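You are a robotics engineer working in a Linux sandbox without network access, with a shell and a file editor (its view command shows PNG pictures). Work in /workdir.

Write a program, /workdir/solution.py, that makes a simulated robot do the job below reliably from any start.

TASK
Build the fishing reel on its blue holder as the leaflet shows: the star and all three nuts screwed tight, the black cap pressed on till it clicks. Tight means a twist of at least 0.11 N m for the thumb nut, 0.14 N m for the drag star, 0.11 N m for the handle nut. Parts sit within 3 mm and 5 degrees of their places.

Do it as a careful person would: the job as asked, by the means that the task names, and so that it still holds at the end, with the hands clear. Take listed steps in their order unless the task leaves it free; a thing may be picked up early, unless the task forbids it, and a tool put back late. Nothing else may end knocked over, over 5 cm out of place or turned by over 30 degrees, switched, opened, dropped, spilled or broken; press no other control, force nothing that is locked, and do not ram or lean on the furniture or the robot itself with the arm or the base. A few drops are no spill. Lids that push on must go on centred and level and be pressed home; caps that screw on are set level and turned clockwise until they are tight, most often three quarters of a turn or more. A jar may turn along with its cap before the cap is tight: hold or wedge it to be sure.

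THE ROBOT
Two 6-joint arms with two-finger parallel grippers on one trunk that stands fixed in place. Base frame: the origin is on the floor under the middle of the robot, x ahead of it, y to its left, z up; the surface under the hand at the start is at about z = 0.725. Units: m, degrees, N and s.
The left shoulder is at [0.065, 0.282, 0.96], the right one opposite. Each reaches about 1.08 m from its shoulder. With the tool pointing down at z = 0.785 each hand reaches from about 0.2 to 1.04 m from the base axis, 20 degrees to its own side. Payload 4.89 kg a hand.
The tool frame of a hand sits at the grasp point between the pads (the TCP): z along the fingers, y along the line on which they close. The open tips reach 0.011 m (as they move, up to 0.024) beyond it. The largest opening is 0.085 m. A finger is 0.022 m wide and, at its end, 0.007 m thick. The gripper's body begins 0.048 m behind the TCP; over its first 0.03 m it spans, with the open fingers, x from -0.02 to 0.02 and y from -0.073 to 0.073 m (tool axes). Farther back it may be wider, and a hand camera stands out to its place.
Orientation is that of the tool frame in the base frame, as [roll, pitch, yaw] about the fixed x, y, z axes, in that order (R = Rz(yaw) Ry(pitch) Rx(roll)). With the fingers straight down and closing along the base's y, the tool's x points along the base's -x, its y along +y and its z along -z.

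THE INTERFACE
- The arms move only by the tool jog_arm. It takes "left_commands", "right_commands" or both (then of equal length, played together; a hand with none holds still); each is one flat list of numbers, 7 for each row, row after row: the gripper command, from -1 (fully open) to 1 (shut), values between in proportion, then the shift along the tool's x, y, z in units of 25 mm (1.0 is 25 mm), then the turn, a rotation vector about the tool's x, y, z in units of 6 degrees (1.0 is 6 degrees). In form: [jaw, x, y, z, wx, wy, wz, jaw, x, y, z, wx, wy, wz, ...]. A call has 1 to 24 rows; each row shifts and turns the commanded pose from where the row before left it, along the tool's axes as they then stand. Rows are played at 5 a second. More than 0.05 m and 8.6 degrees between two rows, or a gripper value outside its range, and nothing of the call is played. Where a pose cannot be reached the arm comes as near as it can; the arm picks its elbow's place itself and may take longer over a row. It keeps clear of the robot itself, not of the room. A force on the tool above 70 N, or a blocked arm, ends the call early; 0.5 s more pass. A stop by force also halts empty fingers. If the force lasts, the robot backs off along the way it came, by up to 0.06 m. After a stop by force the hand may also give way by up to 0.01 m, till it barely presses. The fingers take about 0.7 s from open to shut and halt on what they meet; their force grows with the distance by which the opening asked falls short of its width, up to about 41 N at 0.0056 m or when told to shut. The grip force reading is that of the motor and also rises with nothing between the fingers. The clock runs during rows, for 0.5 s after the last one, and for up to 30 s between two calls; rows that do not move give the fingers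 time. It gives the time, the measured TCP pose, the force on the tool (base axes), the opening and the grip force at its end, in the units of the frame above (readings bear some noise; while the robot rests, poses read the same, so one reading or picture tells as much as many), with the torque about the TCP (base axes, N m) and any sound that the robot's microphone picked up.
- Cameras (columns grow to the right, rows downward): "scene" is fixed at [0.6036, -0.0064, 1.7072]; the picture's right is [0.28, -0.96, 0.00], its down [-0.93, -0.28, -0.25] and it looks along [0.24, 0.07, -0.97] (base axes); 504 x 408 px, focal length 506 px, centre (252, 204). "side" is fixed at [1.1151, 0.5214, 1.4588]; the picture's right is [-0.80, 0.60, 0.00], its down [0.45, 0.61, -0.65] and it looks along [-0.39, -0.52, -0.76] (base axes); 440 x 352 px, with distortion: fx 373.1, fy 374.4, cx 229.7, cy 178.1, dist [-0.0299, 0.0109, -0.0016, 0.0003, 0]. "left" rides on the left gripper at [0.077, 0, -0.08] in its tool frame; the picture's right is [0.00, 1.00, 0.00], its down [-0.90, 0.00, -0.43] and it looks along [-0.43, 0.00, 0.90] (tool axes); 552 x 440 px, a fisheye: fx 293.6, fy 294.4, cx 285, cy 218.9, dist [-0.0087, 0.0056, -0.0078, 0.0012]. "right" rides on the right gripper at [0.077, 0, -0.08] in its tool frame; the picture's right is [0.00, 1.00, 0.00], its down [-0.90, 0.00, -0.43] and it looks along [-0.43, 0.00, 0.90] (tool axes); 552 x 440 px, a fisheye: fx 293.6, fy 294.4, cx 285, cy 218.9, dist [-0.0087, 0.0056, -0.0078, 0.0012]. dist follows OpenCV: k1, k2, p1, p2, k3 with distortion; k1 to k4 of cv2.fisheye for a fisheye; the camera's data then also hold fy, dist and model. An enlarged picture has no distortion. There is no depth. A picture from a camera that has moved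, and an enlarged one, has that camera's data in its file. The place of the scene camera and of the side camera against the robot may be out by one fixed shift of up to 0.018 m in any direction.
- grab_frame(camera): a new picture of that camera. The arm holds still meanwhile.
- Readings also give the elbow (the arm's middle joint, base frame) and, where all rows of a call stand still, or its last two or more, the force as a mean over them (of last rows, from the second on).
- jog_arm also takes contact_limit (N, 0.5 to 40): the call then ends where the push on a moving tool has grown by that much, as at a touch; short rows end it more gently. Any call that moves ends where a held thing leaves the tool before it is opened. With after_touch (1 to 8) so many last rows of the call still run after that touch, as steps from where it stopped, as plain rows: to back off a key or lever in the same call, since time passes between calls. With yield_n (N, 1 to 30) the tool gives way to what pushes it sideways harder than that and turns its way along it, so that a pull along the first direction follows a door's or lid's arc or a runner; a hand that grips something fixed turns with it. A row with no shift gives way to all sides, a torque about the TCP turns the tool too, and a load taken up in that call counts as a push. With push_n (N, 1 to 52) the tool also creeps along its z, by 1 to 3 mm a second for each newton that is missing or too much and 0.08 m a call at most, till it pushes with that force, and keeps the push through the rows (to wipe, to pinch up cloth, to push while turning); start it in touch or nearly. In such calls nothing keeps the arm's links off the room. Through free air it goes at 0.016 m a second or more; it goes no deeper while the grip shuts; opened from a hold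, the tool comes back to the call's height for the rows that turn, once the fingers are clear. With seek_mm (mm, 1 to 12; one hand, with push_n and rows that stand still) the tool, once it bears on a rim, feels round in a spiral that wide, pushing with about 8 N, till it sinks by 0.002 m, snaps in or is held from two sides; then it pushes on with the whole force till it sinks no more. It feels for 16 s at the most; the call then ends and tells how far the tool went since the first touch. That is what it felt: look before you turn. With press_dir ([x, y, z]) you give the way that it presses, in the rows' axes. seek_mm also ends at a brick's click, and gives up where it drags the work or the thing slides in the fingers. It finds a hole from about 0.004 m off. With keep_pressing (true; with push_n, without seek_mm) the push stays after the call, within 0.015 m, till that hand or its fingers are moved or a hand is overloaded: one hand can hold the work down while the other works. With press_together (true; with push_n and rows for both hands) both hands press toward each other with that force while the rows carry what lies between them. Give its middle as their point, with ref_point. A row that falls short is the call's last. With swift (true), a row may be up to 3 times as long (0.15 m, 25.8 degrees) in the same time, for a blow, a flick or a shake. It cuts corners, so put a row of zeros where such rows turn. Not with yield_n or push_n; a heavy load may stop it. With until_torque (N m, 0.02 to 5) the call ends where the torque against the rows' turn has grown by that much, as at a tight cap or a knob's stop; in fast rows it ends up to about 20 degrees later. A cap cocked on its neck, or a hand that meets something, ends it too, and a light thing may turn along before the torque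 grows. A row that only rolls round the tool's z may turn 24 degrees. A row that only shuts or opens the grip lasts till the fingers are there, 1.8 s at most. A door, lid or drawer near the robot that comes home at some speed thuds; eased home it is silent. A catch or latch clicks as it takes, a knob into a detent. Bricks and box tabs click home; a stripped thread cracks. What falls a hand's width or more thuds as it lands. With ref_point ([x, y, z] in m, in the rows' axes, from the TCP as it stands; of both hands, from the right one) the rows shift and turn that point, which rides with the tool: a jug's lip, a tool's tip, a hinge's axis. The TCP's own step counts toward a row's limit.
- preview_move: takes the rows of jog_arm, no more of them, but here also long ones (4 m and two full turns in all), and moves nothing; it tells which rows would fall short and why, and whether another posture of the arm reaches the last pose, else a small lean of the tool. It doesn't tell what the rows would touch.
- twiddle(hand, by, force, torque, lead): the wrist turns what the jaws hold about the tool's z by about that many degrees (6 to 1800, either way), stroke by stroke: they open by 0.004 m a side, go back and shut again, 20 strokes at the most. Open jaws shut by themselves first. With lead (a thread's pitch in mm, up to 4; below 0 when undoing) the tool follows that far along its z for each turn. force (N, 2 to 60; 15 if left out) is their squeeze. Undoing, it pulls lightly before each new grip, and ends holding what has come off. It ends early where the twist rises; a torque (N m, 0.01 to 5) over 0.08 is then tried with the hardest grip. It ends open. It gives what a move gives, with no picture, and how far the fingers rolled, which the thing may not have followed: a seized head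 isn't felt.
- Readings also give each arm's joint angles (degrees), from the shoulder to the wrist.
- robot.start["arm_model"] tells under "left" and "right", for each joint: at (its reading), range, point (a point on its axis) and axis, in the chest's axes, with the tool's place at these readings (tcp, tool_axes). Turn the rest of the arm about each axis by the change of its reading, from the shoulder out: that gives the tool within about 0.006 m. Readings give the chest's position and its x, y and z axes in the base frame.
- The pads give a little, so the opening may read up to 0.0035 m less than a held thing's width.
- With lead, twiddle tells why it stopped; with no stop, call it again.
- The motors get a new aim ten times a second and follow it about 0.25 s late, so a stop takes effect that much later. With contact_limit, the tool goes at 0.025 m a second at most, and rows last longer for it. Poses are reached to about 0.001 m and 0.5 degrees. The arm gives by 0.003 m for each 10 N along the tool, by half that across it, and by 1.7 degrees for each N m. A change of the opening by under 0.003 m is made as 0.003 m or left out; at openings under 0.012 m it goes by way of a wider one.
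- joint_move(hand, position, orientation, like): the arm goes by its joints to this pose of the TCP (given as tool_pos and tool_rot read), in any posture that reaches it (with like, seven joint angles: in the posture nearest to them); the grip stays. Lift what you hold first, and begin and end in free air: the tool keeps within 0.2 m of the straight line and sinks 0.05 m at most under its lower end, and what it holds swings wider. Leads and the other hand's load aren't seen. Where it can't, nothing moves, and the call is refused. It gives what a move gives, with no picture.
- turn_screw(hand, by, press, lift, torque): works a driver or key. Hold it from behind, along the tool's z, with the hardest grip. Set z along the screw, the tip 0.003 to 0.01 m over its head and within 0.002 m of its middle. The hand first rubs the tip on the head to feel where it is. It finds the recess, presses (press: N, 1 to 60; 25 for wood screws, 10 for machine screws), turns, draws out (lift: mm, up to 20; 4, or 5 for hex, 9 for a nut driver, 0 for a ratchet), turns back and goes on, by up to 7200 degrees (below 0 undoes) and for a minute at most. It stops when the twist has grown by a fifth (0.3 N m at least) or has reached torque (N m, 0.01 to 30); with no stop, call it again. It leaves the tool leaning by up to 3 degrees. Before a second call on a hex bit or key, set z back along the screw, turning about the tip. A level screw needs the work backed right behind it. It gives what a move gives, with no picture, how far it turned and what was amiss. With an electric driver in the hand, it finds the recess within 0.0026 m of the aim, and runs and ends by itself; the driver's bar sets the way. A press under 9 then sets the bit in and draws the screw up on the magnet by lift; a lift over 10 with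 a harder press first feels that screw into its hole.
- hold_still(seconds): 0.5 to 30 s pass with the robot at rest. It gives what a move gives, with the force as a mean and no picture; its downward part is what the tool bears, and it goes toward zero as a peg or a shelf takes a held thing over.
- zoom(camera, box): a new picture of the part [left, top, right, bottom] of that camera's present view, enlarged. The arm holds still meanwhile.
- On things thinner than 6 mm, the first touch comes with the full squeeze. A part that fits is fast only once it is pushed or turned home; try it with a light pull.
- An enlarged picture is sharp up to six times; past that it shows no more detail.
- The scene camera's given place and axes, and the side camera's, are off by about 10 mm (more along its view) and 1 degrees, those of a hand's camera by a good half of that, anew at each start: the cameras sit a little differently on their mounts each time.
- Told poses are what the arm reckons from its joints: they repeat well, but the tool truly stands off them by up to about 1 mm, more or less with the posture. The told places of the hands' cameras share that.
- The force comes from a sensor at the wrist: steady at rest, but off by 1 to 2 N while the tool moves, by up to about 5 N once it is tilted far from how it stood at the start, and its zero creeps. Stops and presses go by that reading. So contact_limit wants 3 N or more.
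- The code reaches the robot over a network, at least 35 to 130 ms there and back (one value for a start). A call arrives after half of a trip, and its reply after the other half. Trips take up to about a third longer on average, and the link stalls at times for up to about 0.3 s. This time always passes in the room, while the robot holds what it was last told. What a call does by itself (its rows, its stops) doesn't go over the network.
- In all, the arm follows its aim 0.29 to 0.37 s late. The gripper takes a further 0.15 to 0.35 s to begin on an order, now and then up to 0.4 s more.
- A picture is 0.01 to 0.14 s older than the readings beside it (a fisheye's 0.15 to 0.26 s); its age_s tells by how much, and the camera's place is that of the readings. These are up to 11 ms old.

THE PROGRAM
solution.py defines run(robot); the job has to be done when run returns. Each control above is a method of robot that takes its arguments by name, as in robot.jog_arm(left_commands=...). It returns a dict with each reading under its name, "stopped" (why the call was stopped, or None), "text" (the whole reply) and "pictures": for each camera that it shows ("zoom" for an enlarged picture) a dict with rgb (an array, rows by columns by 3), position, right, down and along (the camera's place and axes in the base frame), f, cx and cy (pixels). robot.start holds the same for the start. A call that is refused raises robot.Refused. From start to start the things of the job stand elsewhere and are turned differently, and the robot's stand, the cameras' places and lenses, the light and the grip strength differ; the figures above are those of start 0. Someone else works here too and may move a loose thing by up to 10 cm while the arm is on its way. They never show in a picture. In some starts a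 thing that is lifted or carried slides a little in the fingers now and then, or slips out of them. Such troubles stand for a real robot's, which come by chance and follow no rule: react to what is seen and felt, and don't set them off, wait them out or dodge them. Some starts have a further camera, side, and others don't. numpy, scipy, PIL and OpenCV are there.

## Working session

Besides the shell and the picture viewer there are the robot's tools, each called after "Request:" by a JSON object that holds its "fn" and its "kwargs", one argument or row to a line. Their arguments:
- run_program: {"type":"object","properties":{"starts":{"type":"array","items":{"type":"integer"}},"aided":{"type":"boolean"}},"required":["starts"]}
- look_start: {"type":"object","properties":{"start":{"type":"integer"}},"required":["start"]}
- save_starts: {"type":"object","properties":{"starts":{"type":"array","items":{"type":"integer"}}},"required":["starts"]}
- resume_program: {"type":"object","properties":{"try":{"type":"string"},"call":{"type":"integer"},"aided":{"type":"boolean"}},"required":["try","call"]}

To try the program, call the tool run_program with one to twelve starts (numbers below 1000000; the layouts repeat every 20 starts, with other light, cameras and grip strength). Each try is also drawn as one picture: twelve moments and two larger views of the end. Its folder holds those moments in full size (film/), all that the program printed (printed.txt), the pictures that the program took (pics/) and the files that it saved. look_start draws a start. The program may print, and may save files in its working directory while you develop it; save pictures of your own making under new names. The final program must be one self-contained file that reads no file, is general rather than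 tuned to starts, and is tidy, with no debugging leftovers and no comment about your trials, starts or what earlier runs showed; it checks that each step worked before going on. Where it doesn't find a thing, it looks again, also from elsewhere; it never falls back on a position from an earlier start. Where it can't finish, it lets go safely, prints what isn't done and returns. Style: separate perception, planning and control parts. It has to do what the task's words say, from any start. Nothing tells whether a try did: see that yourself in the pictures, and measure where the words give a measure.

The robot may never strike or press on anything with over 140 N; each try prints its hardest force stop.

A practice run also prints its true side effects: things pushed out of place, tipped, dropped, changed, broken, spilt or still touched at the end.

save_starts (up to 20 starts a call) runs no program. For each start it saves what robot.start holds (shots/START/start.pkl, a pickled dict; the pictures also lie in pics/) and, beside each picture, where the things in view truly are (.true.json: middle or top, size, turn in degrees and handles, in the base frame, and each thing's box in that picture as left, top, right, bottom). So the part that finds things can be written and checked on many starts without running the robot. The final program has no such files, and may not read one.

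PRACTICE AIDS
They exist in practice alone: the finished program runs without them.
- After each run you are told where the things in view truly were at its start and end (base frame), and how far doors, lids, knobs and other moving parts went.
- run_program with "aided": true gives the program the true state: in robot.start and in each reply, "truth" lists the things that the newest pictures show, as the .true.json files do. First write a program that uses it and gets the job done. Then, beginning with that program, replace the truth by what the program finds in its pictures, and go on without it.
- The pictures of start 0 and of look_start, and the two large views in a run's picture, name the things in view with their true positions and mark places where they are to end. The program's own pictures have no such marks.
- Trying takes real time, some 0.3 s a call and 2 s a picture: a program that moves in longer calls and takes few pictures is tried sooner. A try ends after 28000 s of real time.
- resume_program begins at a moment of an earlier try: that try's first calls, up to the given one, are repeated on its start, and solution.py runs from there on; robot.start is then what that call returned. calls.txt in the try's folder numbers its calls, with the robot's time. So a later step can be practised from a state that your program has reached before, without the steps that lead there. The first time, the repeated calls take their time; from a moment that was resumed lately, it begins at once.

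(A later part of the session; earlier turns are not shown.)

```bash
cd /workdir; cat src/70_job.py
```

```text
# ----------------------------------------------------------------------------
# The job
# ----------------------------------------------------------------------------

ATTEMPTS = 9
SURE = 0.45          # the share of a part's edges that must be seen to believe a fit
GRIPPED = (0.8, 0.8, 0.15, 0.3, 0.3, 2.0)
CARRIED = (0.3, 0.3, 0.3, 0.3, 0.3, 1.0)
ON_SHAFT = (0.5, 0.5, 2.0, 0.3, 0.3, 10.0)


@dataclass
class Load:
    """A part in a hand: the tool's pose in the part's frame, and where the part came from."""
    hand: Hand
    part: Part
    grasp: Pose
    origin: Pose

    def follow(self):
        self.part.body = self.part.body.at(self.hand.pose @ self.grasp.inverse())

    def skin(self):
        return np.r_[self.hand.skin(), self.grasp.inverse()(self.part.body.shape.skin)]


def distinct(places):
    """Leaves out those of some circles that an earlier one covers."""
    earlier = []
    for foot, span in places:
        if all(np.linalg.norm(foot - other) + span > reach + 8 for other, reach in earlier):
            earlier.append((foot, span))
            yield foot, span


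class Job:
    def __init__(self, robot):
        self.hands = {side: Hand(robot, side) for side in SIDES}
        self.overhead = Overhead(robot)
        self.bench = Bench(placed(800.0, 0.0, BOARD_Z))
        self.load, self.sought = None, self.bench.holder

    # -- getting about

    def go(self, hand, goal):
        relief = self.bench.relief()
        hand.travel(cleared(hand.side, goal, hand.skin(), relief), hand.skin(), relief)

    def park(self, *but):
        """Takes the hands out of the way, the lower one first."""
        for hand in sorted(self.hands.values(), key=lambda hand: hand.pose.p[2]):
            home = Pose(tool_axes(0, 0), (430.0, 430.0 * SIDES[hand.side], 1000.0))
            if hand.side not in but and np.linalg.norm(hand.pose.p - home.p) > 10:
                self.go(hand, home)

    def call(self, side, opening):
        self.park(side)
        self.hands[side].open(opening)
        return self.hands[side]

    def let_go(self, hand):
        self.load = None
        hand.open()
        self.rise(hand)

    def rise(self, hand):
        hand.move(cleared(hand.side, hand.aim.raised(10), hand.skin(), self.bench.relief()), 25.0)

    # -- finding things

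    def calibrate(self, hand):
        """Finds how the hand's camera sits on its mount, and with it the holder's place."""
        holder, sightings = self.bench.holder.body, []
        guess = holder.pose
        for pose in calibration_poses(hand.side, holder.middle):
            self.go(hand, pose)
            view = hand.look(holder.at(guess).corners, (45.0, 18.0, 12.0)[min(len(sightings), 2)])
            support, seen = fit_holder(view, guess if sightings else find_holder(view, guess.p, 130.0))
            if support > SURE:
                sightings.append((view.camera @ hand.mount.inverse(), view.camera.inverse() @ seen))
                hand.mount, guess, miss = fit_mount(sightings, holder)
        if len(sightings) < 4 or miss > 0.5:
            raise Trouble(f"the {hand.side} camera could not be set by the holder")
        return guess

    def scan(self):
        self.park()
        centre = self.bench.board.pose.p[:2]
        return self.overhead.scan(centre - (215, 440), centre + (200, 440))

    def prepare(self):
        """Finds the holder, sets the three cameras by it, and finds the parts."""
        self.park()
        self.bench = Bench(find_holder(self.overhead.glance(), np.array([800.0, 0.0]), 400.0))
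        left, right = (self.calibrate(self.call(side, 85.0)) for side in SIDES)
        holder = left.toward(right, 0.5)
        self.bench = Bench(placed(*holder.p[:2], BOARD_Z, holder.yaw))
        view = self.scan()
        _, camera = fit_camera(view, self.bench.board)
        self.overhead.camera = camera @ view.camera.inverse() @ self.overhead.camera
        view.camera = camera
        self.bench.survey(view)
        if self.bench.missing():
            self.search(LEAFLET[0], holder.p)

    def look_twice(self, hand, tool, part, margin):
        views, bench = [], self.bench
        others = [] if part is bench.holder else bench.bodies(part)
        points = np.concatenate([p.body.corners for p in bench.reel]) if part is bench.holder else part.body.corners
        for pose in viewpoints(hand.side, tool, hand.mount, hand.skin(), part.body, others, bench.relief()):
            self.go(hand, pose)
            views.append(hand.look(points, margin))
        return views

    def sight(self, hand, step, tool):
        """Measures the reel from above the tool pose in which the hand is going to work on it."""
        views = self.look_twice(hand, tool.raised(step.entry - step.seat + 20), self.bench.holder, 4.0)
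        if self.bench.measure_reel(views, step) < 0.3:
            raise Trouble("the holder is not where it was")

    def locate(self, hand, part, tool):
        views = self.look_twice(hand, tool.raised(part.body.shape.height), part, 14.0)
        support, body = track(views, part.body, self.bench.bodies(part), RESTING, (8, 8, 13))
        if body.shape.height < THIN:
            body = body.at(body.pose.raised(max(0.0, -self.bench.ground.gap(body.corners))))
        part.body = body
        if support < SURE - 0.1 * (body.pose.tilt > FALLEN) or not self.bench.bears(part):
            raise Lost(f"the {part.kind} is not where it was")

    def glimpse(self, hand, part, doubt, spans):
        """Measures a part that is right before the hand, as far as it is in sight."""
        view = hand.look(part.body.corners, max(spans) + 2.0)
        support, body = track([view], part.body, self.bench.bodies(part), doubt, spans)
        within_reach = hand.held is None or body.corners[:, 2].max() > hand.pose(hand.skin())[:, 2].min()
        if support > SURE and within_reach:
            part.body = body

    def examine(self, part, foot, span):
        """Measures a part that may lie any way up around a point; tells whether it is there."""
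        bench, shape = self.bench, part.body.shape
        side, tool = plan_overlook(foot + 0.6 * shape.radius * UP, 125 + 1.5 * (shape.radius + span), bench.relief())
        part.body = Body(shape, placed(*foot))
        views = self.look_twice(self.call(side, 85.0), tool, part, span + shape.radius / 2)
        support, part.body = fit_anyhow(views, part.kind, foot, bench.around(foot, part), span)
        failures = sum(np.linalg.norm(pose.p - part.body.middle) < shape.radius + 25 for pose in part.shunned)
        return bench.bears(part) and support - 0.04 * failures > (0.37 if shape.radius > 40 else 0.54)

    def on_its_shaft(self, part, step):
        """Looks whether a lost part has dropped on its own shaft."""
        bench, seat = self.bench, self.bench.seat(step)
        part.body = part.body.at(seat.raised(step.proud))
        side, tool = plan_overlook(seat.p, 170.0, bench.relief())
        views = self.look_twice(self.call(side, 85.0), tool, part, 30.0)
        support, part.body = track(views, part.body, bench.bodies(), ON_SHAFT, (2, 2, 45))
        return support > 0.54 and part.body.pose.p[2] > seat.p[2] - 1.2

    def places_to_look(self, kind, survey, near):
        """Where a missing part may lie and how far from there: as the view from above has it, then as the hands' do."""
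        bench, radius = self.bench, SHAPES[kind].radius
        changed, strange, reel = survey.changes(bench.backdrop), bench.unexplained(survey), bench.holder.body.pose
        for pixels in (changed & strange, strange, changed):
            yield from product(islice(bench.suspects(kind, survey, pixels), 2), [radius / 2 + 4])
            if pixels is strange and radius < 20:
                yield reel((74.0, 0.0, 0.0)), 25.0
        if radius < 20:
            yield np.array([*reel.p[:2], bench.relief().without_posts().under(reel((0.0, 25.0, 0.0)))]), 34.0
        cells = bench.board.pose([(x, y, 0.0) for x in (-110, 70) for y in (-280, -90, 90, 280)])
        for cell in sorted(cells, key=lambda cell: np.linalg.norm(cell - near)):
            side, tool = plan_overlook(cell, 330.0, bench.relief())
            hand = self.call(side, 85.0)
            self.go(hand, tool)
            survey = Survey(hand.look(cell + at_height(circle(130.0), 0.0), 0.0), bench.board)
            yield from product(islice(bench.suspects(kind, survey, bench.unexplained(survey)), 1), [radius / 2 + 4])

    def search(self, step, near):
        """Finds the part that is lost, and any other that is no longer where it was."""
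        bench, survey = self.bench, Survey(self.scan(), self.bench.board)
        bench.loose = [part for part in bench.loose if part is not self.sought]
        bench.forget_strays(survey)
        at_reel = np.linalg.norm((near - bench.seat(step).p)[:2]) < 25
        for kind in bench.missing():
            part = Part(kind, Body(SHAPES[kind], Pose()), self.sought.shunned if kind == self.sought.kind else [])
            places = islice(distinct(self.places_to_look(kind, survey, near)), None if kind == step.kind else 4)
            if (at_reel and kind == step.kind and self.on_its_shaft(part, step)
                    or any(self.examine(part, foot, span) for foot, span in places)):
                bench.add(part)
            at_reel = False

    # -- carrying a part

    def take(self, hand, part, carry):
        """Grips a part and measures how it lies in the fingers."""
        tool, origin = part.body.pose @ carry.grasp, part.body.pose
        above = origin @ carry.grasp.raised(carry.lead)
        start = cleared(hand.side, above, hand.skin(), self.bench.relief(), 5.0)
        flush = part.body.shape.height < THIN and tool(hand.skin())[:, 2].min() > origin.p[2] - 0.5
        self.go(hand, start.raised(6))
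        hand.settle(start)
        way = line(hand.side, start, above, 5.0) + line(hand.side, above, tool.raised(-2.5 * flush), 5.0)
        part.shunned.append(tool)
        if hand.play(way, contact_limit=6.0) and hand.pose.p[2] > tool.p[2] + 1.5:
            raise Lost(f"the fingers met something beside the {part.kind}")
        hand.shut_on(carry.width)
        part.shunned.pop()
        if flush:
            hand.relax()
        self.glimpse(hand, part, GRIPPED, (4, 4, 0))
        self.load = Load(hand, part, part.body.pose.inverse() @ hand.pose, origin)

    def check_grasp(self, span=11.0):
        """Measures the part in the fingers anew, as it may have slid up or down."""
        load = self.load
        load.hand.rest()
        load.follow()
        self.glimpse(load.hand, load.part, CARRIED, (0.5, 0.5, span))
        load.grasp = load.part.body.pose.inverse() @ load.hand.pose

    def lift(self):
        """Draws the load straight up off its peg or shaft; lets go of it if it is fast."""
        hand, part = self.load.hand, self.load.part
        height = max(18.0, 3.0 - self.bench.relief(part).gap(part.body.pose(part.body.shape.skin)))
        if hand.move(hand.aim.raised(height), 3.0, contact_limit=7.0):
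            self.load.follow()
            self.let_go(hand)
            raise Trouble(f"the {part.kind} does not come free")

    def bring(self, goal):
        """Lifts the load and carries it to just above whatever stands at a goal."""
        hand, relief, skin = self.load.hand, self.bench.relief(self.load.part), self.load.skin()
        self.lift()
        hand.travel(cleared(hand.side, goal @ self.load.grasp, skin, relief, 12.0), skin, relief)
        self.check_grasp()

    def set_down(self, goal):
        hand = self.load.hand
        self.bring(goal)
        tool = goal @ self.load.grasp
        hand.settle(tool.raised(max(6.0, self.load.part.body.pose.p[2] - goal.p[2] - 8)))
        hand.lower(tool.p[2] - 2.0, 5.0)
        self.load.follow()
        self.let_go(hand)

    def descend(self, step, goal):
        """Lowers the load on its shaft as far as it goes; tells whether that is far enough."""
        hand, part = self.load.hand, self.load.part
        for _ in range(4):
            tool = goal @ self.load.grasp
            _, drop = fit_in(tool(skin_at(hand.held, True)), self.bench.relief(part), 0.0, step.drop)
            met = hand.lower(tool.p[2] + (drop or -1.5), 6.0)
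            self.check_grasp()
            if part.body.pose.p[2] - goal.p[2] < max(drop, step.proud) + 2.0:
                return True
            if met and not hand.feel_round(part.body.pose.p, 7.0):
                break
        return False

    def insert(self, step, goal):
        hand, part = self.load.hand, self.load.part
        for _ in range(3):
            self.bring(goal)
            if part.kind not in PERIODS or step.twist:
                goal = placed(*goal.p, part.body.pose.yaw)
            tool, entry = goal @ self.load.grasp, step.entry - step.seat + 2.5
            hand.settle(tool.raised(part.body.pose.p[2] - goal.p[2] - 8))
            if hand.pose.p[2] > tool.p[2] + entry + 10 and not hand.lower(tool.p[2] + entry + 8, 6.0):
                hand.settle(tool.raised(entry))
            if self.descend(step, goal):
                return goal
        raise Trouble(f"the {part.kind} does not go down its shaft")

    # -- the steps

    def fetch(self, part, step, planner):
        """Measures a part and takes it as a planner has it; returns its goal, or None if it is in its place."""
        self.sought = part
        carry = planner(self.bench, part, step)
        if carry:
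            hand = self.call(carry.side, carry.width + PLAY)
            if planner is plan_fitting:
                self.sight(hand, step, carry.goal @ carry.grasp)
            self.locate(hand, part, part.body.pose @ carry.grasp)
            if self.bench.in_place(part, step):
                return None
            carry = planner(self.bench, part, step, [hand.side])
            if not carry:
                raise Trouble(f"the {part.kind} lies otherwise than was thought")
            self.take(hand, part, carry)
            return carry.goal
        part.shunned.append(part.body.pose)
        raise Lost(f"the {part.kind} cannot be taken as it lies")

    def relay(self, part):
        """Moves a part to a better place on the board, or turns it over there."""
        goal = self.fetch(part, next(step for step in LEAFLET if step.kind == part.kind), plan_relay)
        if goal:
            turned = max(self.load.origin.tilt, goal.tilt) > FALLEN or goal.tilt > 1
            self.set_down(goal)
            if turned and not self.examine(part, np.array([*part.body.middle[:2], BOARD_Z]), part.body.shape.radius / 2 + 6):
                raise Lost(f"the {part.kind} has not stayed where it was put")

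    def place(self, step):
        """Takes a part of the step's kind to its place on the reel."""
        bench = self.bench
        part = min((part for part in bench.loose if part.kind == step.kind), default=None,
                   key=lambda part: np.linalg.norm(part.body.pose.p - bench.seat(step).p))
        if part is None:
            raise Lost(f"no {step.kind} is in sight")
        for _ in range(4):
            if bench.in_place(part, step) or plan_fitting(bench, part, step):
                break
            self.relay(part)
        goal = not bench.in_place(part, step) and self.fetch(part, step, plan_fitting)
        if goal:
            hand, goal = self.load.hand, self.insert(step, goal)
            self.load, part.body = None, part.body.at(goal.raised(step.proud))
            hand.open()
            self.glimpse(hand, part, ON_SHAFT, (1, 1, 12))
            self.rise(hand)
        if not bench.in_place(part, step):
            raise Trouble(f"the {part.kind} does not sit in its place")
        bench.loose.remove(part)
        bench.fitted.append(part)
        part.body = part.body.at(placed(*bench.seat(step).p, part.body.pose.yaw).raised(step.proud))

    def screw(self, step):
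        """Turns the last part down its thread, stroke by stroke, until it is tight."""
        bench, part, site = self.bench, self.bench.fitted[-1], TURNING_SITES[step.kind]
        strokes = plan_strokes(site, bench.seat(step), bench.relief(part))
        hand = self.call(strokes.side, site.width + PLAY)
        self.sight(hand, step, strokes.next(part, bench.seat(step))[0])
        seat = bench.seat(step)
        tool, span = strokes.next(part, seat)
        self.go(hand, tool.raised(10))
        zero, tight = hand.twist(), 0
        for _ in range(int(4500 / (strokes.span - 30 * (part.kind in PERIODS)))):
            hand.settle(tool)
            self.glimpse(hand, part, ON_SHAFT, (1, 1, 6))
            zero = 0.7 * zero + 0.3 * hand.torque[2]
            hand.grip(0.0)
            if hand.opening < 0.7 * site.width:
                bench.fitted.remove(part)
                raise Lost(f"the {part.kind} is not on its thread")
            hand.move(hand.aim.raised(-1.5))
            reached = hand.stroke(seat.p, span, min(20.0, 500 / site.width), zero + 1.3 * step.twist, tight > 0)
            tight = tight + 1 if reached else 0
            part.body = part.body.at(part.body.pose.swung(seat.p, hand.pose.yaw - tool.yaw))
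            hand.open()
            if tight == 2:
                break
            tool, span = strokes.next(part, seat)
            hand.swing(seat.p, swing_between(hand.side, hand.aim, tool), 23.0)
        self.glimpse(hand, part, ON_SHAFT, (1, 1, 6))
        self.rise(hand)
        if tight < 2 or part.body.pose.p[2] > seat.p[2] + 2.0:
            raise Trouble(f"the {part.kind} is not tight on its seat")

    def press(self, step):
        """Presses the last part home with the finger tips."""
        bench, part = self.bench, self.bench.fitted[-1]
        side, tool = plan_touch(part.body.pose((0.0, 0.0, part.body.shape.height)), bench.relief(part))
        hand = self.call(side, 25.0)
        hand.grip(0.0)
        self.go(hand, tool.raised(12))
        hand.settle(tool.raised(5))
        if hand.lower(tool.p[2] - 5, 5.0):
            hand.press(step.push)
        self.rise(hand)
        part.body = part.body.at(placed(*bench.seat(step).p))

    def do(self, number, step):
        clicks = sum(hand.clicks for hand in self.hands.values())
        for part in self.bench.loose if number == 0 else []:
            if hemmed_in(self.bench, part):
                self.relay(part)
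        if len(self.bench.fitted) == number:
            self.place(step)
        if step.twist:
            self.screw(step)
        if step.push:
            self.press(step)
            if clicks == sum(hand.clicks for hand in self.hands.values()):
                raise Trouble(f"the {step.kind} has not clicked")

    def free_hands(self):
        """Puts back what is held, and takes the hands out of the way."""
        if self.load and self.load.hand.held:
            with suppress(Trouble):
                self.check_grasp(40.0)
                self.set_down(self.load.origin)
        for hand in self.hands.values():
            if hand.held or hand.pose.p[2] < 950:
                self.let_go(hand)
                hand.move(pulled_in(hand.side, hand.aim.raised(max(0.0, 870 - hand.aim.p[2]))))
        self.park()

    def persist(self, number, step):
        trouble, in_vain = None, 0
        for _ in range(ATTEMPTS):
            try:
                if trouble:
                    near = self.load.hand.pose.p if self.load else self.sought.body.pose.p
                    self.free_hands()
                    if isinstance(trouble, Lost):
                        self.search(step, near)
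                        in_vain += all(part.kind != step.kind for part in self.bench.loose)
                return self.do(number, step)
            except Trouble as error:
                trouble = error
                print(f"Step {number + 1}, {step.kind}: {trouble}")
                if in_vain == 2:
                    break
        raise trouble

    def build(self):
        done = 0
        try:
            self.prepare()
            for step in LEAFLET:
                self.persist(done, step)
                done += 1
        except Trouble as trouble:
            print(f"Stopped: {trouble}.  Not done: {', '.join(step.kind for step in LEAFLET[done:])}.")
        with suppress(Trouble):
            self.free_hands()


def run(robot):
    Job(robot).build()
```

```bash
cd /workdir; cat src/50_plan.py
```

```text
# ----------------------------------------------------------------------------
# Planning
# ----------------------------------------------------------------------------

SIDES = {"left": 1, "right": -1}
ROLL_LIMIT = 162.0
LEANS = (0, 3, -3, 6, 9, 12, 18, 24, 30, 36)
STEEP_LEANS = (*LEANS, 42, 48, 54, 60)
PLAY = 9.0           # how much wider than a part the fingers open
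THIN = 3.0
FALLEN = 32.0        # the tilt beyond which a part has to be set upright first


def arm_base(side):
    return np.array([60.0, 420.0 * SIDES[side], 960.0])


def wrist_of(side, tool):
    """The middle one of the wrist's joints, the direction to it from the first, and that of the arm, all from the shoulder."""
    z = tool.R[:, 2]
    wrist = tool.p - 242 * z - arm_base(side)
    bearing = np.arctan2(wrist[1], wrist[0]) + np.arcsin(SIDES[side] * 134 / max(np.hypot(*wrist[:2]), 134))
    ahead = np.array([np.cos(bearing), np.sin(bearing), 0.0])
    return wrist, unit(np.array([-z[2] * ahead[0], -z[2] * ahead[1], z @ ahead])), ahead


def stretch(side, tool):
    """How much further the arm could stretch at a tool pose, and the angle of its last joint there."""
    wrist, link, ahead = wrist_of(side, tool)
    end = wrist - 100 * link
    return 817 - np.hypot(end @ ahead, end[2]), np.degrees(np.arctan2(link @ tool.R[:, 1], -link @ tool.R[:, 0]))


def arm_points(side, tool, skin):
    """A skin at a tool pose, and the underside of the wrist, which gets low when the tool leans."""
    wrist, link, ahead = wrist_of(side, tool)
    joints = arm_base(side) + wrist - 100 * link + np.outer((0, 65, 130), SIDES[side] * np.cross(UP, ahead))
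    return np.r_[tool(skin), (joints[:, None] + 40 * FACES[:36:4] - 46 * UP).reshape(-1, 3)]


def strain(side, *tools):
    """A cost for postures near the arm's limits; infinite beyond them."""
    reserves, rolls = np.array([stretch(side, tool) for tool in tools]).T
    reserve, roll = reserves.min(), np.abs(rolls).max()
    return np.inf if reserve < 4 or roll > ROLL_LIMIT else max(0.0, 1 - reserve / 25) + 3 / (reserve + 15) + roll / 400


def pulled_in(side, tool):
    """The nearest pose at the same height that the arm reaches."""
    while stretch(side, tool)[0] < 4:
        tool = tool.shifted(2 * unit((arm_base(side) - tool.p) * (1, 1, 0)))
    return tool


def swing_between(side, start, goal):
    """The turn about the upright from one pose to another, the way round that keeps the last joint in its range."""
    q = Rotation.from_matrix(goal.R @ start.R.T).as_quat()
    rolled = stretch(side, start)[1] - stretch(side, goal)[1]
    return rolled + wrap(np.degrees(2 * np.arctan2(q[2], q[3])) - rolled)


def line(side, start, goal, step, finer=1):
    """Evenly spaced poses from after start up to goal."""
    yaw = swing_between(side, start, goal)
    rest = Rotation.from_matrix(start.R.T @ turn(UP, -yaw) @ goal.R).as_rotvec(degrees=True)
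    count = finer * int(1 + max(np.linalg.norm(goal.p - start.p) / step, np.hypot(yaw, np.linalg.norm(rest)) / 8.0))
    return [Pose(turn(UP, yaw * t) @ start.R @ Rotation.from_rotvec(rest * t, degrees=True).as_matrix(),
                 start.p + t * (goal.p - start.p)) for t in np.arange(1, count + 1) / count]


@lru_cache(maxsize=None)
def hand_skin(opening, shutting_to):
    """The gripper's surface in the tool frame, as deep as its fingers get while they shut."""
    points = SIDEWAYS(hand_shape(opening).skin)
    points = points[(points[:, 2] > -130) | (np.arange(len(points)) % 5 == 0)]
    return points + UP * (tip_depth(shutting_to) - tip_depth(opening))


@lru_cache(maxsize=None)
def skin_at(width, holding):
    """The gripper's surface around a part of some width, and also that of the shut fingers where it is holding it."""
    ajar, shut = hand_skin(round(width + PLAY), round(width)), hand_skin(round(width), round(width))
    return np.r_[ajar, shut[shut[:, 2] > -30]] if holding else ajar


def route(side, start, goal, skin, relief, loaded, clearance=10.0):
    """Poses from start to goal, over whatever is in the way; a load is carried low and slowly."""
    wide, finer = relief.widened(7), 4
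    level = goal.raised(min(0.0, start.p[2] - goal.p[2])) if loaded else goal
    poses = [start] + line(side, start, level, 22.0 if loaded else 40.0, finer)
    for _ in range(2):
        needs = np.array([pose.p[2] + max(0.0, clearance - wide.gap(arm_points(side, pose, skin))) for pose in poses])
        needs = np.array([needs[max(0, i - finer):i + finer + 1].max() for i in range(len(poses))])
        needs = np.minimum(np.maximum.accumulate(needs), np.maximum.accumulate(needs[::-1])[::-1])
        poses = [pulled_in(side, pose.raised(z - pose.p[2])) for pose, z in zip(poses, needs)]
    corners = [start] + poses[::finer] + [goal]
    return [pose for a, b in zip(corners, corners[1:]) for pose in line(side, a, b, 45.0)]


def cleared(side, tool, skin, relief, clearance=10.0):
    """A pose raised until it is clear of everything."""
    return pulled_in(side, tool.raised(max(0.0, clearance - relief.widened(7).gap(arm_points(side, tool, skin)))))


def viewpoints(side, tool, mount, skin, body, others, relief):
    """Two poses, rolled from the given one, from which the hand's camera sees most of a body."""
    found = []
    for roll in (0, 60, -60, 120, -120):
        pose = cleared(side, tool @ placed(yaw=roll), skin, relief)
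        if abs(stretch(side, tool)[1] + roll) < ROLL_LIMIT:
            eye, marks = (pose @ mount).p, body.pose(body.shape.skin[::1 + len(body.shape.skin) // 60])
            hidden = np.any([other.hides(marks, eye, 0.0) for other in others], axis=0).mean()
            found.append((hidden + abs(roll) / 300 + (pose.p[2] - tool.p[2]) / 300, pose))
    return [pose for _, pose in sorted(found, key=lambda pair: pair[0])[1::-1]]


def calibration_poses(side, target):
    """Tool poses from which the hand's camera sees the holder from several sides and distances."""
    bearing = np.degrees(np.arctan2(*(target - arm_base(side))[1::-1]))
    poses = []
    for swing, extra, roll, distance in ((0, 0, 0, 200), (0, 0, -90, 140), (0, 0, 0, 140), (0, 0, 90, 140), (0, 25, 0, 140),
                                         (35, 12, 0, 160), (-35, 12, 0, 160)):
        for lean in range(0, 40, 3):
            R = tool_axes(bearing + swing, lean + extra) @ turn(UP, roll)
            if stretch(side, Pose(R, target - distance * R[:, 2]))[0] > 20:
                poses.append(Pose(R, target - distance * R[:, 2]))
                break
    return poses


def grasp_at(site, heading, lean, shift=0.0):
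    """The tool's pose in a part's frame, with the lowest corner of the pads at the site's `tips`."""
    side = 1 if lean >= 0 else -1
    corner = turn(UP, heading) @ (shift - side * 11 * (1 - abs(lean) / 50), 0, 0) + (*site.at, site.tips)
    R = tool_axes(heading, lean)
    return Pose(R, corner - R @ (11 * side, 0, tip_depth(site.width)))


def least_hold(site):
    """How much of a wall the pads must cover; for a thin part the finger tips feel their way down."""
    wall = site.top - site.low
    return -0.6 if wall < THIN else 4.5


def spare_height(site, lean, shift):
    """How much higher than usual the pads may sit and still hold."""
    behind, slope = 11 * (1 - abs(lean) / 50) - np.sign(lean) * shift, np.tan(np.radians(abs(lean)))
    lost = behind * slope if behind >= 0 else -behind / slope
    return site.top - site.tips - lost - least_hold(site)


@dataclass
class Carry:
    """How a part is to be taken from where it lies to `goal`; the hand comes the last `lead` along the part's axis."""
    cost: float
    side: str
    width: float
    grasp: Pose
    goal: Pose
    lead: float = 0.0


def fit_in(points, relief, least, most):
    """The cost of a lack of room for the hand, and by how much it has to stay higher."""
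    options = []
    for room, cost in ((0, 1.2), (2, 0.4), (5, 0.0)):
        rise = max(least, 0.4 - relief.widened(room).gap(points))
        options.append((cost + 0.12 * rise if rise <= most else np.inf, rise))
        if rise > most:
            break
    return min(options)


def grasps(part, here, sides, leans):
    """For each way of holding the hand, the plainest first: its cost and the free grasps with theirs."""
    pose, there = part.body.pose, here.with_bodies([part.body])
    ways = [(site.cost + abs(lean) / 20 + abs(shift) / 15, side, site, lean, shift)
            for side, site, lean, shift in product(sides, SITES[part.kind], leans, (0, 6, -6))
            if shift == 0 or abs(lean) < 10 and part.kind not in PERIODS]
    for base, side, site, lean, shift in sorted(ways, key=lambda way: way[0]):
        found = []
        for heading in site.headings:
            grasp = grasp_at(site, heading, lean, shift)
            tool = pose @ grasp
            cost = base + strain(side, tool, tool.raised(60))
            cost += sum(np.linalg.norm(tool.p - bad.p) < 15 and angle_between(tool, bad) < 18 for bad in part.shunned)
            if cost < np.inf:
                least = max(0.0, 0.4 - there.gap(tool(skin_at(site.width, False))))
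                points = arm_points(side, tool, skin_at(site.width, True))
                cramped, rise = fit_in(points, here, least, spare_height(site, lean, shift))
                if cramped < np.inf:
                    found.append((cost + cramped, grasp.raised(rise)))
        yield base, side, site, sorted(found, key=lambda pair: pair[0])


def cost_of_taking(part, here):
    least = np.inf
    for base, _, _, options in grasps(part, here, SIDES, STEEP_LEANS):
        if base > least:
            break
        least = min([least] + [cost for cost, _ in options])
    return least


def carries(part, goal, period, max_drop, here, sides, leans):
    """The better ways to take a part to `goal`, or to that turned by a multiple of `period`; best first.

    `here` is the relief without the part.
    """
    headroom = here.under(goal(part.body.shape.skin)).max() + 14 - goal.p[2]
    found, least = [], np.inf
    for base, side, site, options in grasps(part, here, sides, leans):
        if base > least or part.body.pose.tilt > FALLEN:
            break
        for (cost, grasp), yaw in product(options if period > 10 else options[:1], np.arange(0, 360, period)):
            place = goal @ placed(yaw=yaw)
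            cost += strain(side, place @ grasp, (place @ grasp).raised(headroom))
            if cost < np.inf:
                cramped, _ = fit_in(arm_points(side, place @ grasp, skin_at(site.width, True)), here, 0.0, max_drop)
                rolled = abs(stretch(side, place @ grasp)[1] - stretch(side, part.body.pose @ grasp)[1])
                if cramped < np.inf:
                    found.append(Carry(cost + 0.5 * cramped + rolled / 900, side, site.width, grasp, place, site.top - site.tips + 4))
                    least = min(least, found[-1].cost)
    return sorted(found, key=lambda carry: carry.cost)


def plan_fitting(bench, part, step, sides=SIDES):
    """The best way to take a part straight to its seat, if there is one."""
    period = 10.0 if step.twist else PERIODS.get(part.kind, 10.0)
    return next(iter(carries(part, bench.seat(step), period, step.drop, bench.relief(part), sides, LEANS)), None)


def free_spots(part, board, here):
    """Places on the board with room for a part; the roomiest and nearest first."""
    room = cv2.distanceTransform(np.uint8(here.heights == BOARD_Z), cv2.DIST_L2, 3)[::10, ::10]
    places = np.moveaxis(np.indices(room.shape), 0, -1) * 10 + Relief.ORIGIN
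    radius = part.body.shape.radius
    worth = (np.minimum(room, radius + 35) - 0.2 * np.maximum(places[..., 0] - board.p[0] + 60, 0)
             - 0.05 * np.linalg.norm(places - part.body.pose.p[:2], axis=-1))
    free = room > radius + 4
    while free.any():
        place = places[free][np.argmax(worth[free])]
        free &= np.linalg.norm(places - place, axis=-1) > 50
        yield placed(*place, BOARD_Z)


def spare_shift(site, grasp, along):
    """How far a grasp may be shifted along a direction of the part's frame and still hold."""
    shifts, length = np.arange(0.0, 30.0, 0.25), site.top - site.low
    wall = site.frame(np.linspace((*site.at, site.low), (*site.at, site.top), 40))
    x, _, z = np.moveaxis(grasp.inverse()(wall - shifts[:, None, None] * along), -1, 0)
    held = length * np.mean((np.abs(x) < 11) & (np.abs(z - tip_depth(site.width) + 18) < 18), 1)
    return shifts[held > max(least_hold(site), 0.3 * length)].max(initial=-1.0)


def grasps_all_round(part, here, sides):
    """The free grasps on a part that lies any way up, each after its cost, hand and site."""
    pose, there = part.body.pose, here.with_bodies([part.body])
    if part.kind not in PERIODS:
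        pose = pose @ placed(yaw=np.degrees(np.arctan2(pose.R[2, 1], pose.R[2, 0])))
    for site in SITES[part.kind] + SPARE_SITES.get(part.kind, []):
        for heading, lean in product((heading for heading in site.headings if heading % 15 == 0), range(-180, 180, 6)):
            R = tool_axes(heading, lean)
            tool = pose @ site.frame @ Pose(R, (*site.at, (site.low + site.top) / 2) - (tip_depth(site.width) - 9) * R[:, 2])
            if tool.tilt < 112 or abs(tool.R[2, 1]) > (0.7 if part.kind in PERIODS else 0.3):
                continue
            for side in sides:
                cost = site.cost + strain(side, tool, tool.raised(60)) + (180 - tool.tilt) / 90 + 2 * abs(tool.R[2, 1])
                if cost < np.inf:
                    least = max(0.0, 0.4 - there.gap(tool(skin_at(site.width, False))))
                    most = spare_shift(site, pose.inverse() @ tool, pose.R[2])
                    cramped, rise = fit_in(arm_points(side, tool, skin_at(site.width, True)), here, least, most)
                    if cramped < np.inf:
                        yield cost + 0.5 * cramped, side, site, part.body.pose.inverse() @ tool.raised(rise)


def way_up(kind, R):
    """0 for a part that stands, 1 for one on its side and 2 for one upside down."""
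    return int(round(Pose(R).tilt / 90)) % (2 if kind in REVERSIBLE else 3)


def ways_to_set_down(kind, grasp):
    """Orientations in which a held part can be let go, each after its cost; it may be left to tip on its foot."""
    shape, across = SHAPES[kind], grasp.R[:, 1]
    tipping = np.degrees(np.arctan2(np.linalg.norm(shape.blocks[0].outline, axis=1).min(), shape.centre[2]))
    ways = [(8 * share ** 2, turn(across, end + share * tipping))
            for share in (0, 0.2, -0.2, 0.4, -0.4) for end in (0, 180)[:1 + (kind in REVERSIBLE)]]
    if kind in PERIODS:
        others = [pose.R for pose in ways_to_lie(kind)]
    elif abs(across[2]) > 0.9:
        others = [turn((1, 0, 0), 90.0) @ turn(UP, roll) for roll in range(0, 360, 15)]
    else:
        others = [turn(across, angle) for angle in (90, -90, 180)]
    return ways + [(0.0, R) for R in others if way_up(kind, R)]


def turnovers(part, here, board, holds, way):
    """Carries, the best first, that leave a part on the board in a given way up."""
    shape, ends, found = part.body.shape, [], []
    for cost, side, site, grasp in holds:
        for extra, R in ways_to_set_down(part.kind, grasp):
            lean = 180 - Pose(R @ grasp.R).tilt
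            if way_up(part.kind, R) == way and lean < 72:
                skin, floor = skin_at(site.width, True), np.min(shape.corners @ R[2])
                rise = max(0.0, 0.6 + floor - np.min(grasp(skin) @ R[2]))
                held = grasp.shifted(rise * R[2])
                if rise <= spare_shift(site, grasp, R[2]) and here.gap((part.body.pose @ held)(skin)) > 0.2:
                    rest = Pose(R, (*-(R @ shape.middle)[:2], -floor))
                    ends.append((cost + extra + (lean / 55) ** 2 + 0.06 * rise, side, site, held, rest))
    spots = list(islice(free_spots(part, board, here), 6))
    for cost, side, site, grasp, rest in sorted(ends, key=lambda end: end[0])[:50]:
        for (rank, spot), yaw in product(enumerate(spots), range(0, 360, 20)):
            goal = spot @ placed(yaw=yaw) @ rest
            swung = abs(swing_between(side, part.body.pose @ grasp, goal @ grasp))
            found.append(Carry(cost + strain(side, goal @ grasp) + 0.05 * rank + swung / 600, side, site.width, grasp, goal))
    things = Relief(np.where(here.heights > BOARD_Z, here.heights, TABLE_Z)).widened(5)
    for carry in takewhile(lambda carry: carry.cost < np.inf, sorted(found, key=lambda carry: carry.cost)):
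        side, first, last = carry.side, part.body.pose @ carry.grasp, carry.goal @ carry.grasp
        points = arm_points(side, last, skin_at(carry.width, True))
        if (min(here.gap(points), things.gap(points) - 3) > 0.2
                and strain(side, *line(side, first.raised(50), last.raised(50), 45.0)) < np.inf):
            yield carry


def plan_righting(bench, part, sides=SIDES, ways=3):
    """A carry that stands a fallen part up, or else one after which it is nearer to that."""
    here = bench.relief(part)
    holds = list(grasps_all_round(part, here, sides))
    for way in range(ways):
        tried, plans = [], []
        for carry in turnovers(part, here, bench.board.pose, holds, way):
            if way == 0:
                return carry
            if all(turned_by(part.kind, carry.goal, goal) > 40 for goal in tried):
                tried.append(carry.goal)
                body, part.body = part.body, part.body.at(carry.goal)
                sequel, part.body = plan_righting(bench, part, SIDES, way), body
                plans += [replace(carry, cost=carry.cost + sequel.cost)] if sequel else []
                if len(plans) == 3 or len(tried) == 8:
                    break
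        if plans:
            return min(plans, key=lambda carry: carry.cost)
    return None


def plan_relay(bench, part, step, sides=SIDES):
    """A way to a place on the board from which a part can be taken to its seat, or at least a step toward that."""
    here, period = bench.relief(part), 10.0 if step.twist else PERIODS.get(part.kind, 10.0)
    for spot in islice(free_spots(part, bench.board.pose, here), 5):
        tried = []
        for carry in carries(part, spot, 10.0, 3.0, here, sides, STEEP_LEANS):
            if all(abs(wrap(carry.goal.yaw - yaw, period)) > 40 for yaw in tried):
                tried.append(carry.goal.yaw)
                if carries(Part(part.kind, part.body.at(carry.goal)), bench.seat(step), period, step.drop, here, SIDES, LEANS):
                    return carry
    return plan_righting(bench, part, sides)


def hemmed_in(bench, part):
    """Whether the growing reel would make a part hard to take."""
    if np.linalg.norm(part.body.pose.p - bench.holder.body.pose.p) > 150:
        return False
    later = cost_of_taking(part, bench.relief_before(part))
    return later > 1.5 and later > cost_of_taking(part, bench.relief(part)) + 0.3


@dataclass
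class Strokes:
    """How a nut is turned: the hand grips at the heading `first` and turns clockwise by `span`."""
    side: str
    site: Site
    lean: float
    first: float
    span: float

    def next(self, part, seat):
        """The tool's pose for the next grip, across two points of a star, and the turn that is left from there."""
        late = (self.first - part.body.pose.yaw) % PERIODS.get(part.kind, 1e-3)
        return placed(*seat.p) @ grasp_at(self.site, self.first - late, self.lean), self.span - late


def plan_strokes(site, seat, relief):
    """The longest turn that either hand can give a nut on its way down to `seat`."""
    found = []
    for side, lean in product(SIDES, range(0, 31, 3)):
        free = []
        for heading in range(-180, 180, 5):
            tool = placed(*seat.p) @ grasp_at(site, heading, lean)
            if strain(side, tool, tool.raised(30)) < np.inf and relief.gap(tool(skin_at(site.width, True))) > 0:
                free.append((stretch(side, tool)[1], heading))
        free.sort()
        for i, (_, first) in enumerate(free):
            run = takewhile(lambda pair: wrap(first - 5 * pair[0] - pair[1][1]) == 0, enumerate(free[i:]))
            found.append(Strokes(side, site, lean, first, 5.0 * (len(list(run)) - 1)))
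    if not found:
        raise Trouble("there is no room to turn the nut")
    return max(found, key=lambda strokes: strokes.span - 2 * strokes.lean)


def plan_touch(point, relief):
    """The hand and the tool pose with which the shut finger tips best come down on a point."""
    found = []
    for side, lean, heading in product(SIDES, range(0, 31, 3), range(-90, 91, 10)):
        R = tool_axes(heading, lean)
        tool = Pose(R, point - R @ (11.0 * (lean > 0), 0.0, tip_depth(0)))
        if relief.widened(2).gap(tool(hand_skin(0, 0))) > 2.0:
            found.append((strain(side, tool, tool.raised(40)) + lean / 10, side, tool))
    cost, side, tool = min(found, key=lambda option: option[0], default=(np.inf, None, None))
    if cost == np.inf:
        raise Trouble("there is no room for the fingers")
    return side, tool


def plan_overlook(point, distance, relief):
    """The hand and the tool pose from which a hand's camera sees a point from about a distance."""
    found = []
    for side, lean, heading in product(SIDES, range(0, 41, 10), range(-60, 61, 30)):
        R = tool_axes(heading, lean)
        wanted = Pose(R, point - (Pose(R) @ CAMERA_MOUNT)((0.0, -20.0, distance)))
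        tool = cleared(side, wanted, hand_skin(85, 85), relief)
        found.append((strain(side, tool) + lean / 50 + np.linalg.norm(tool.p - wanted.p) / 50, side, tool))
    return min(found, key=lambda option: option[0])[1:]
```

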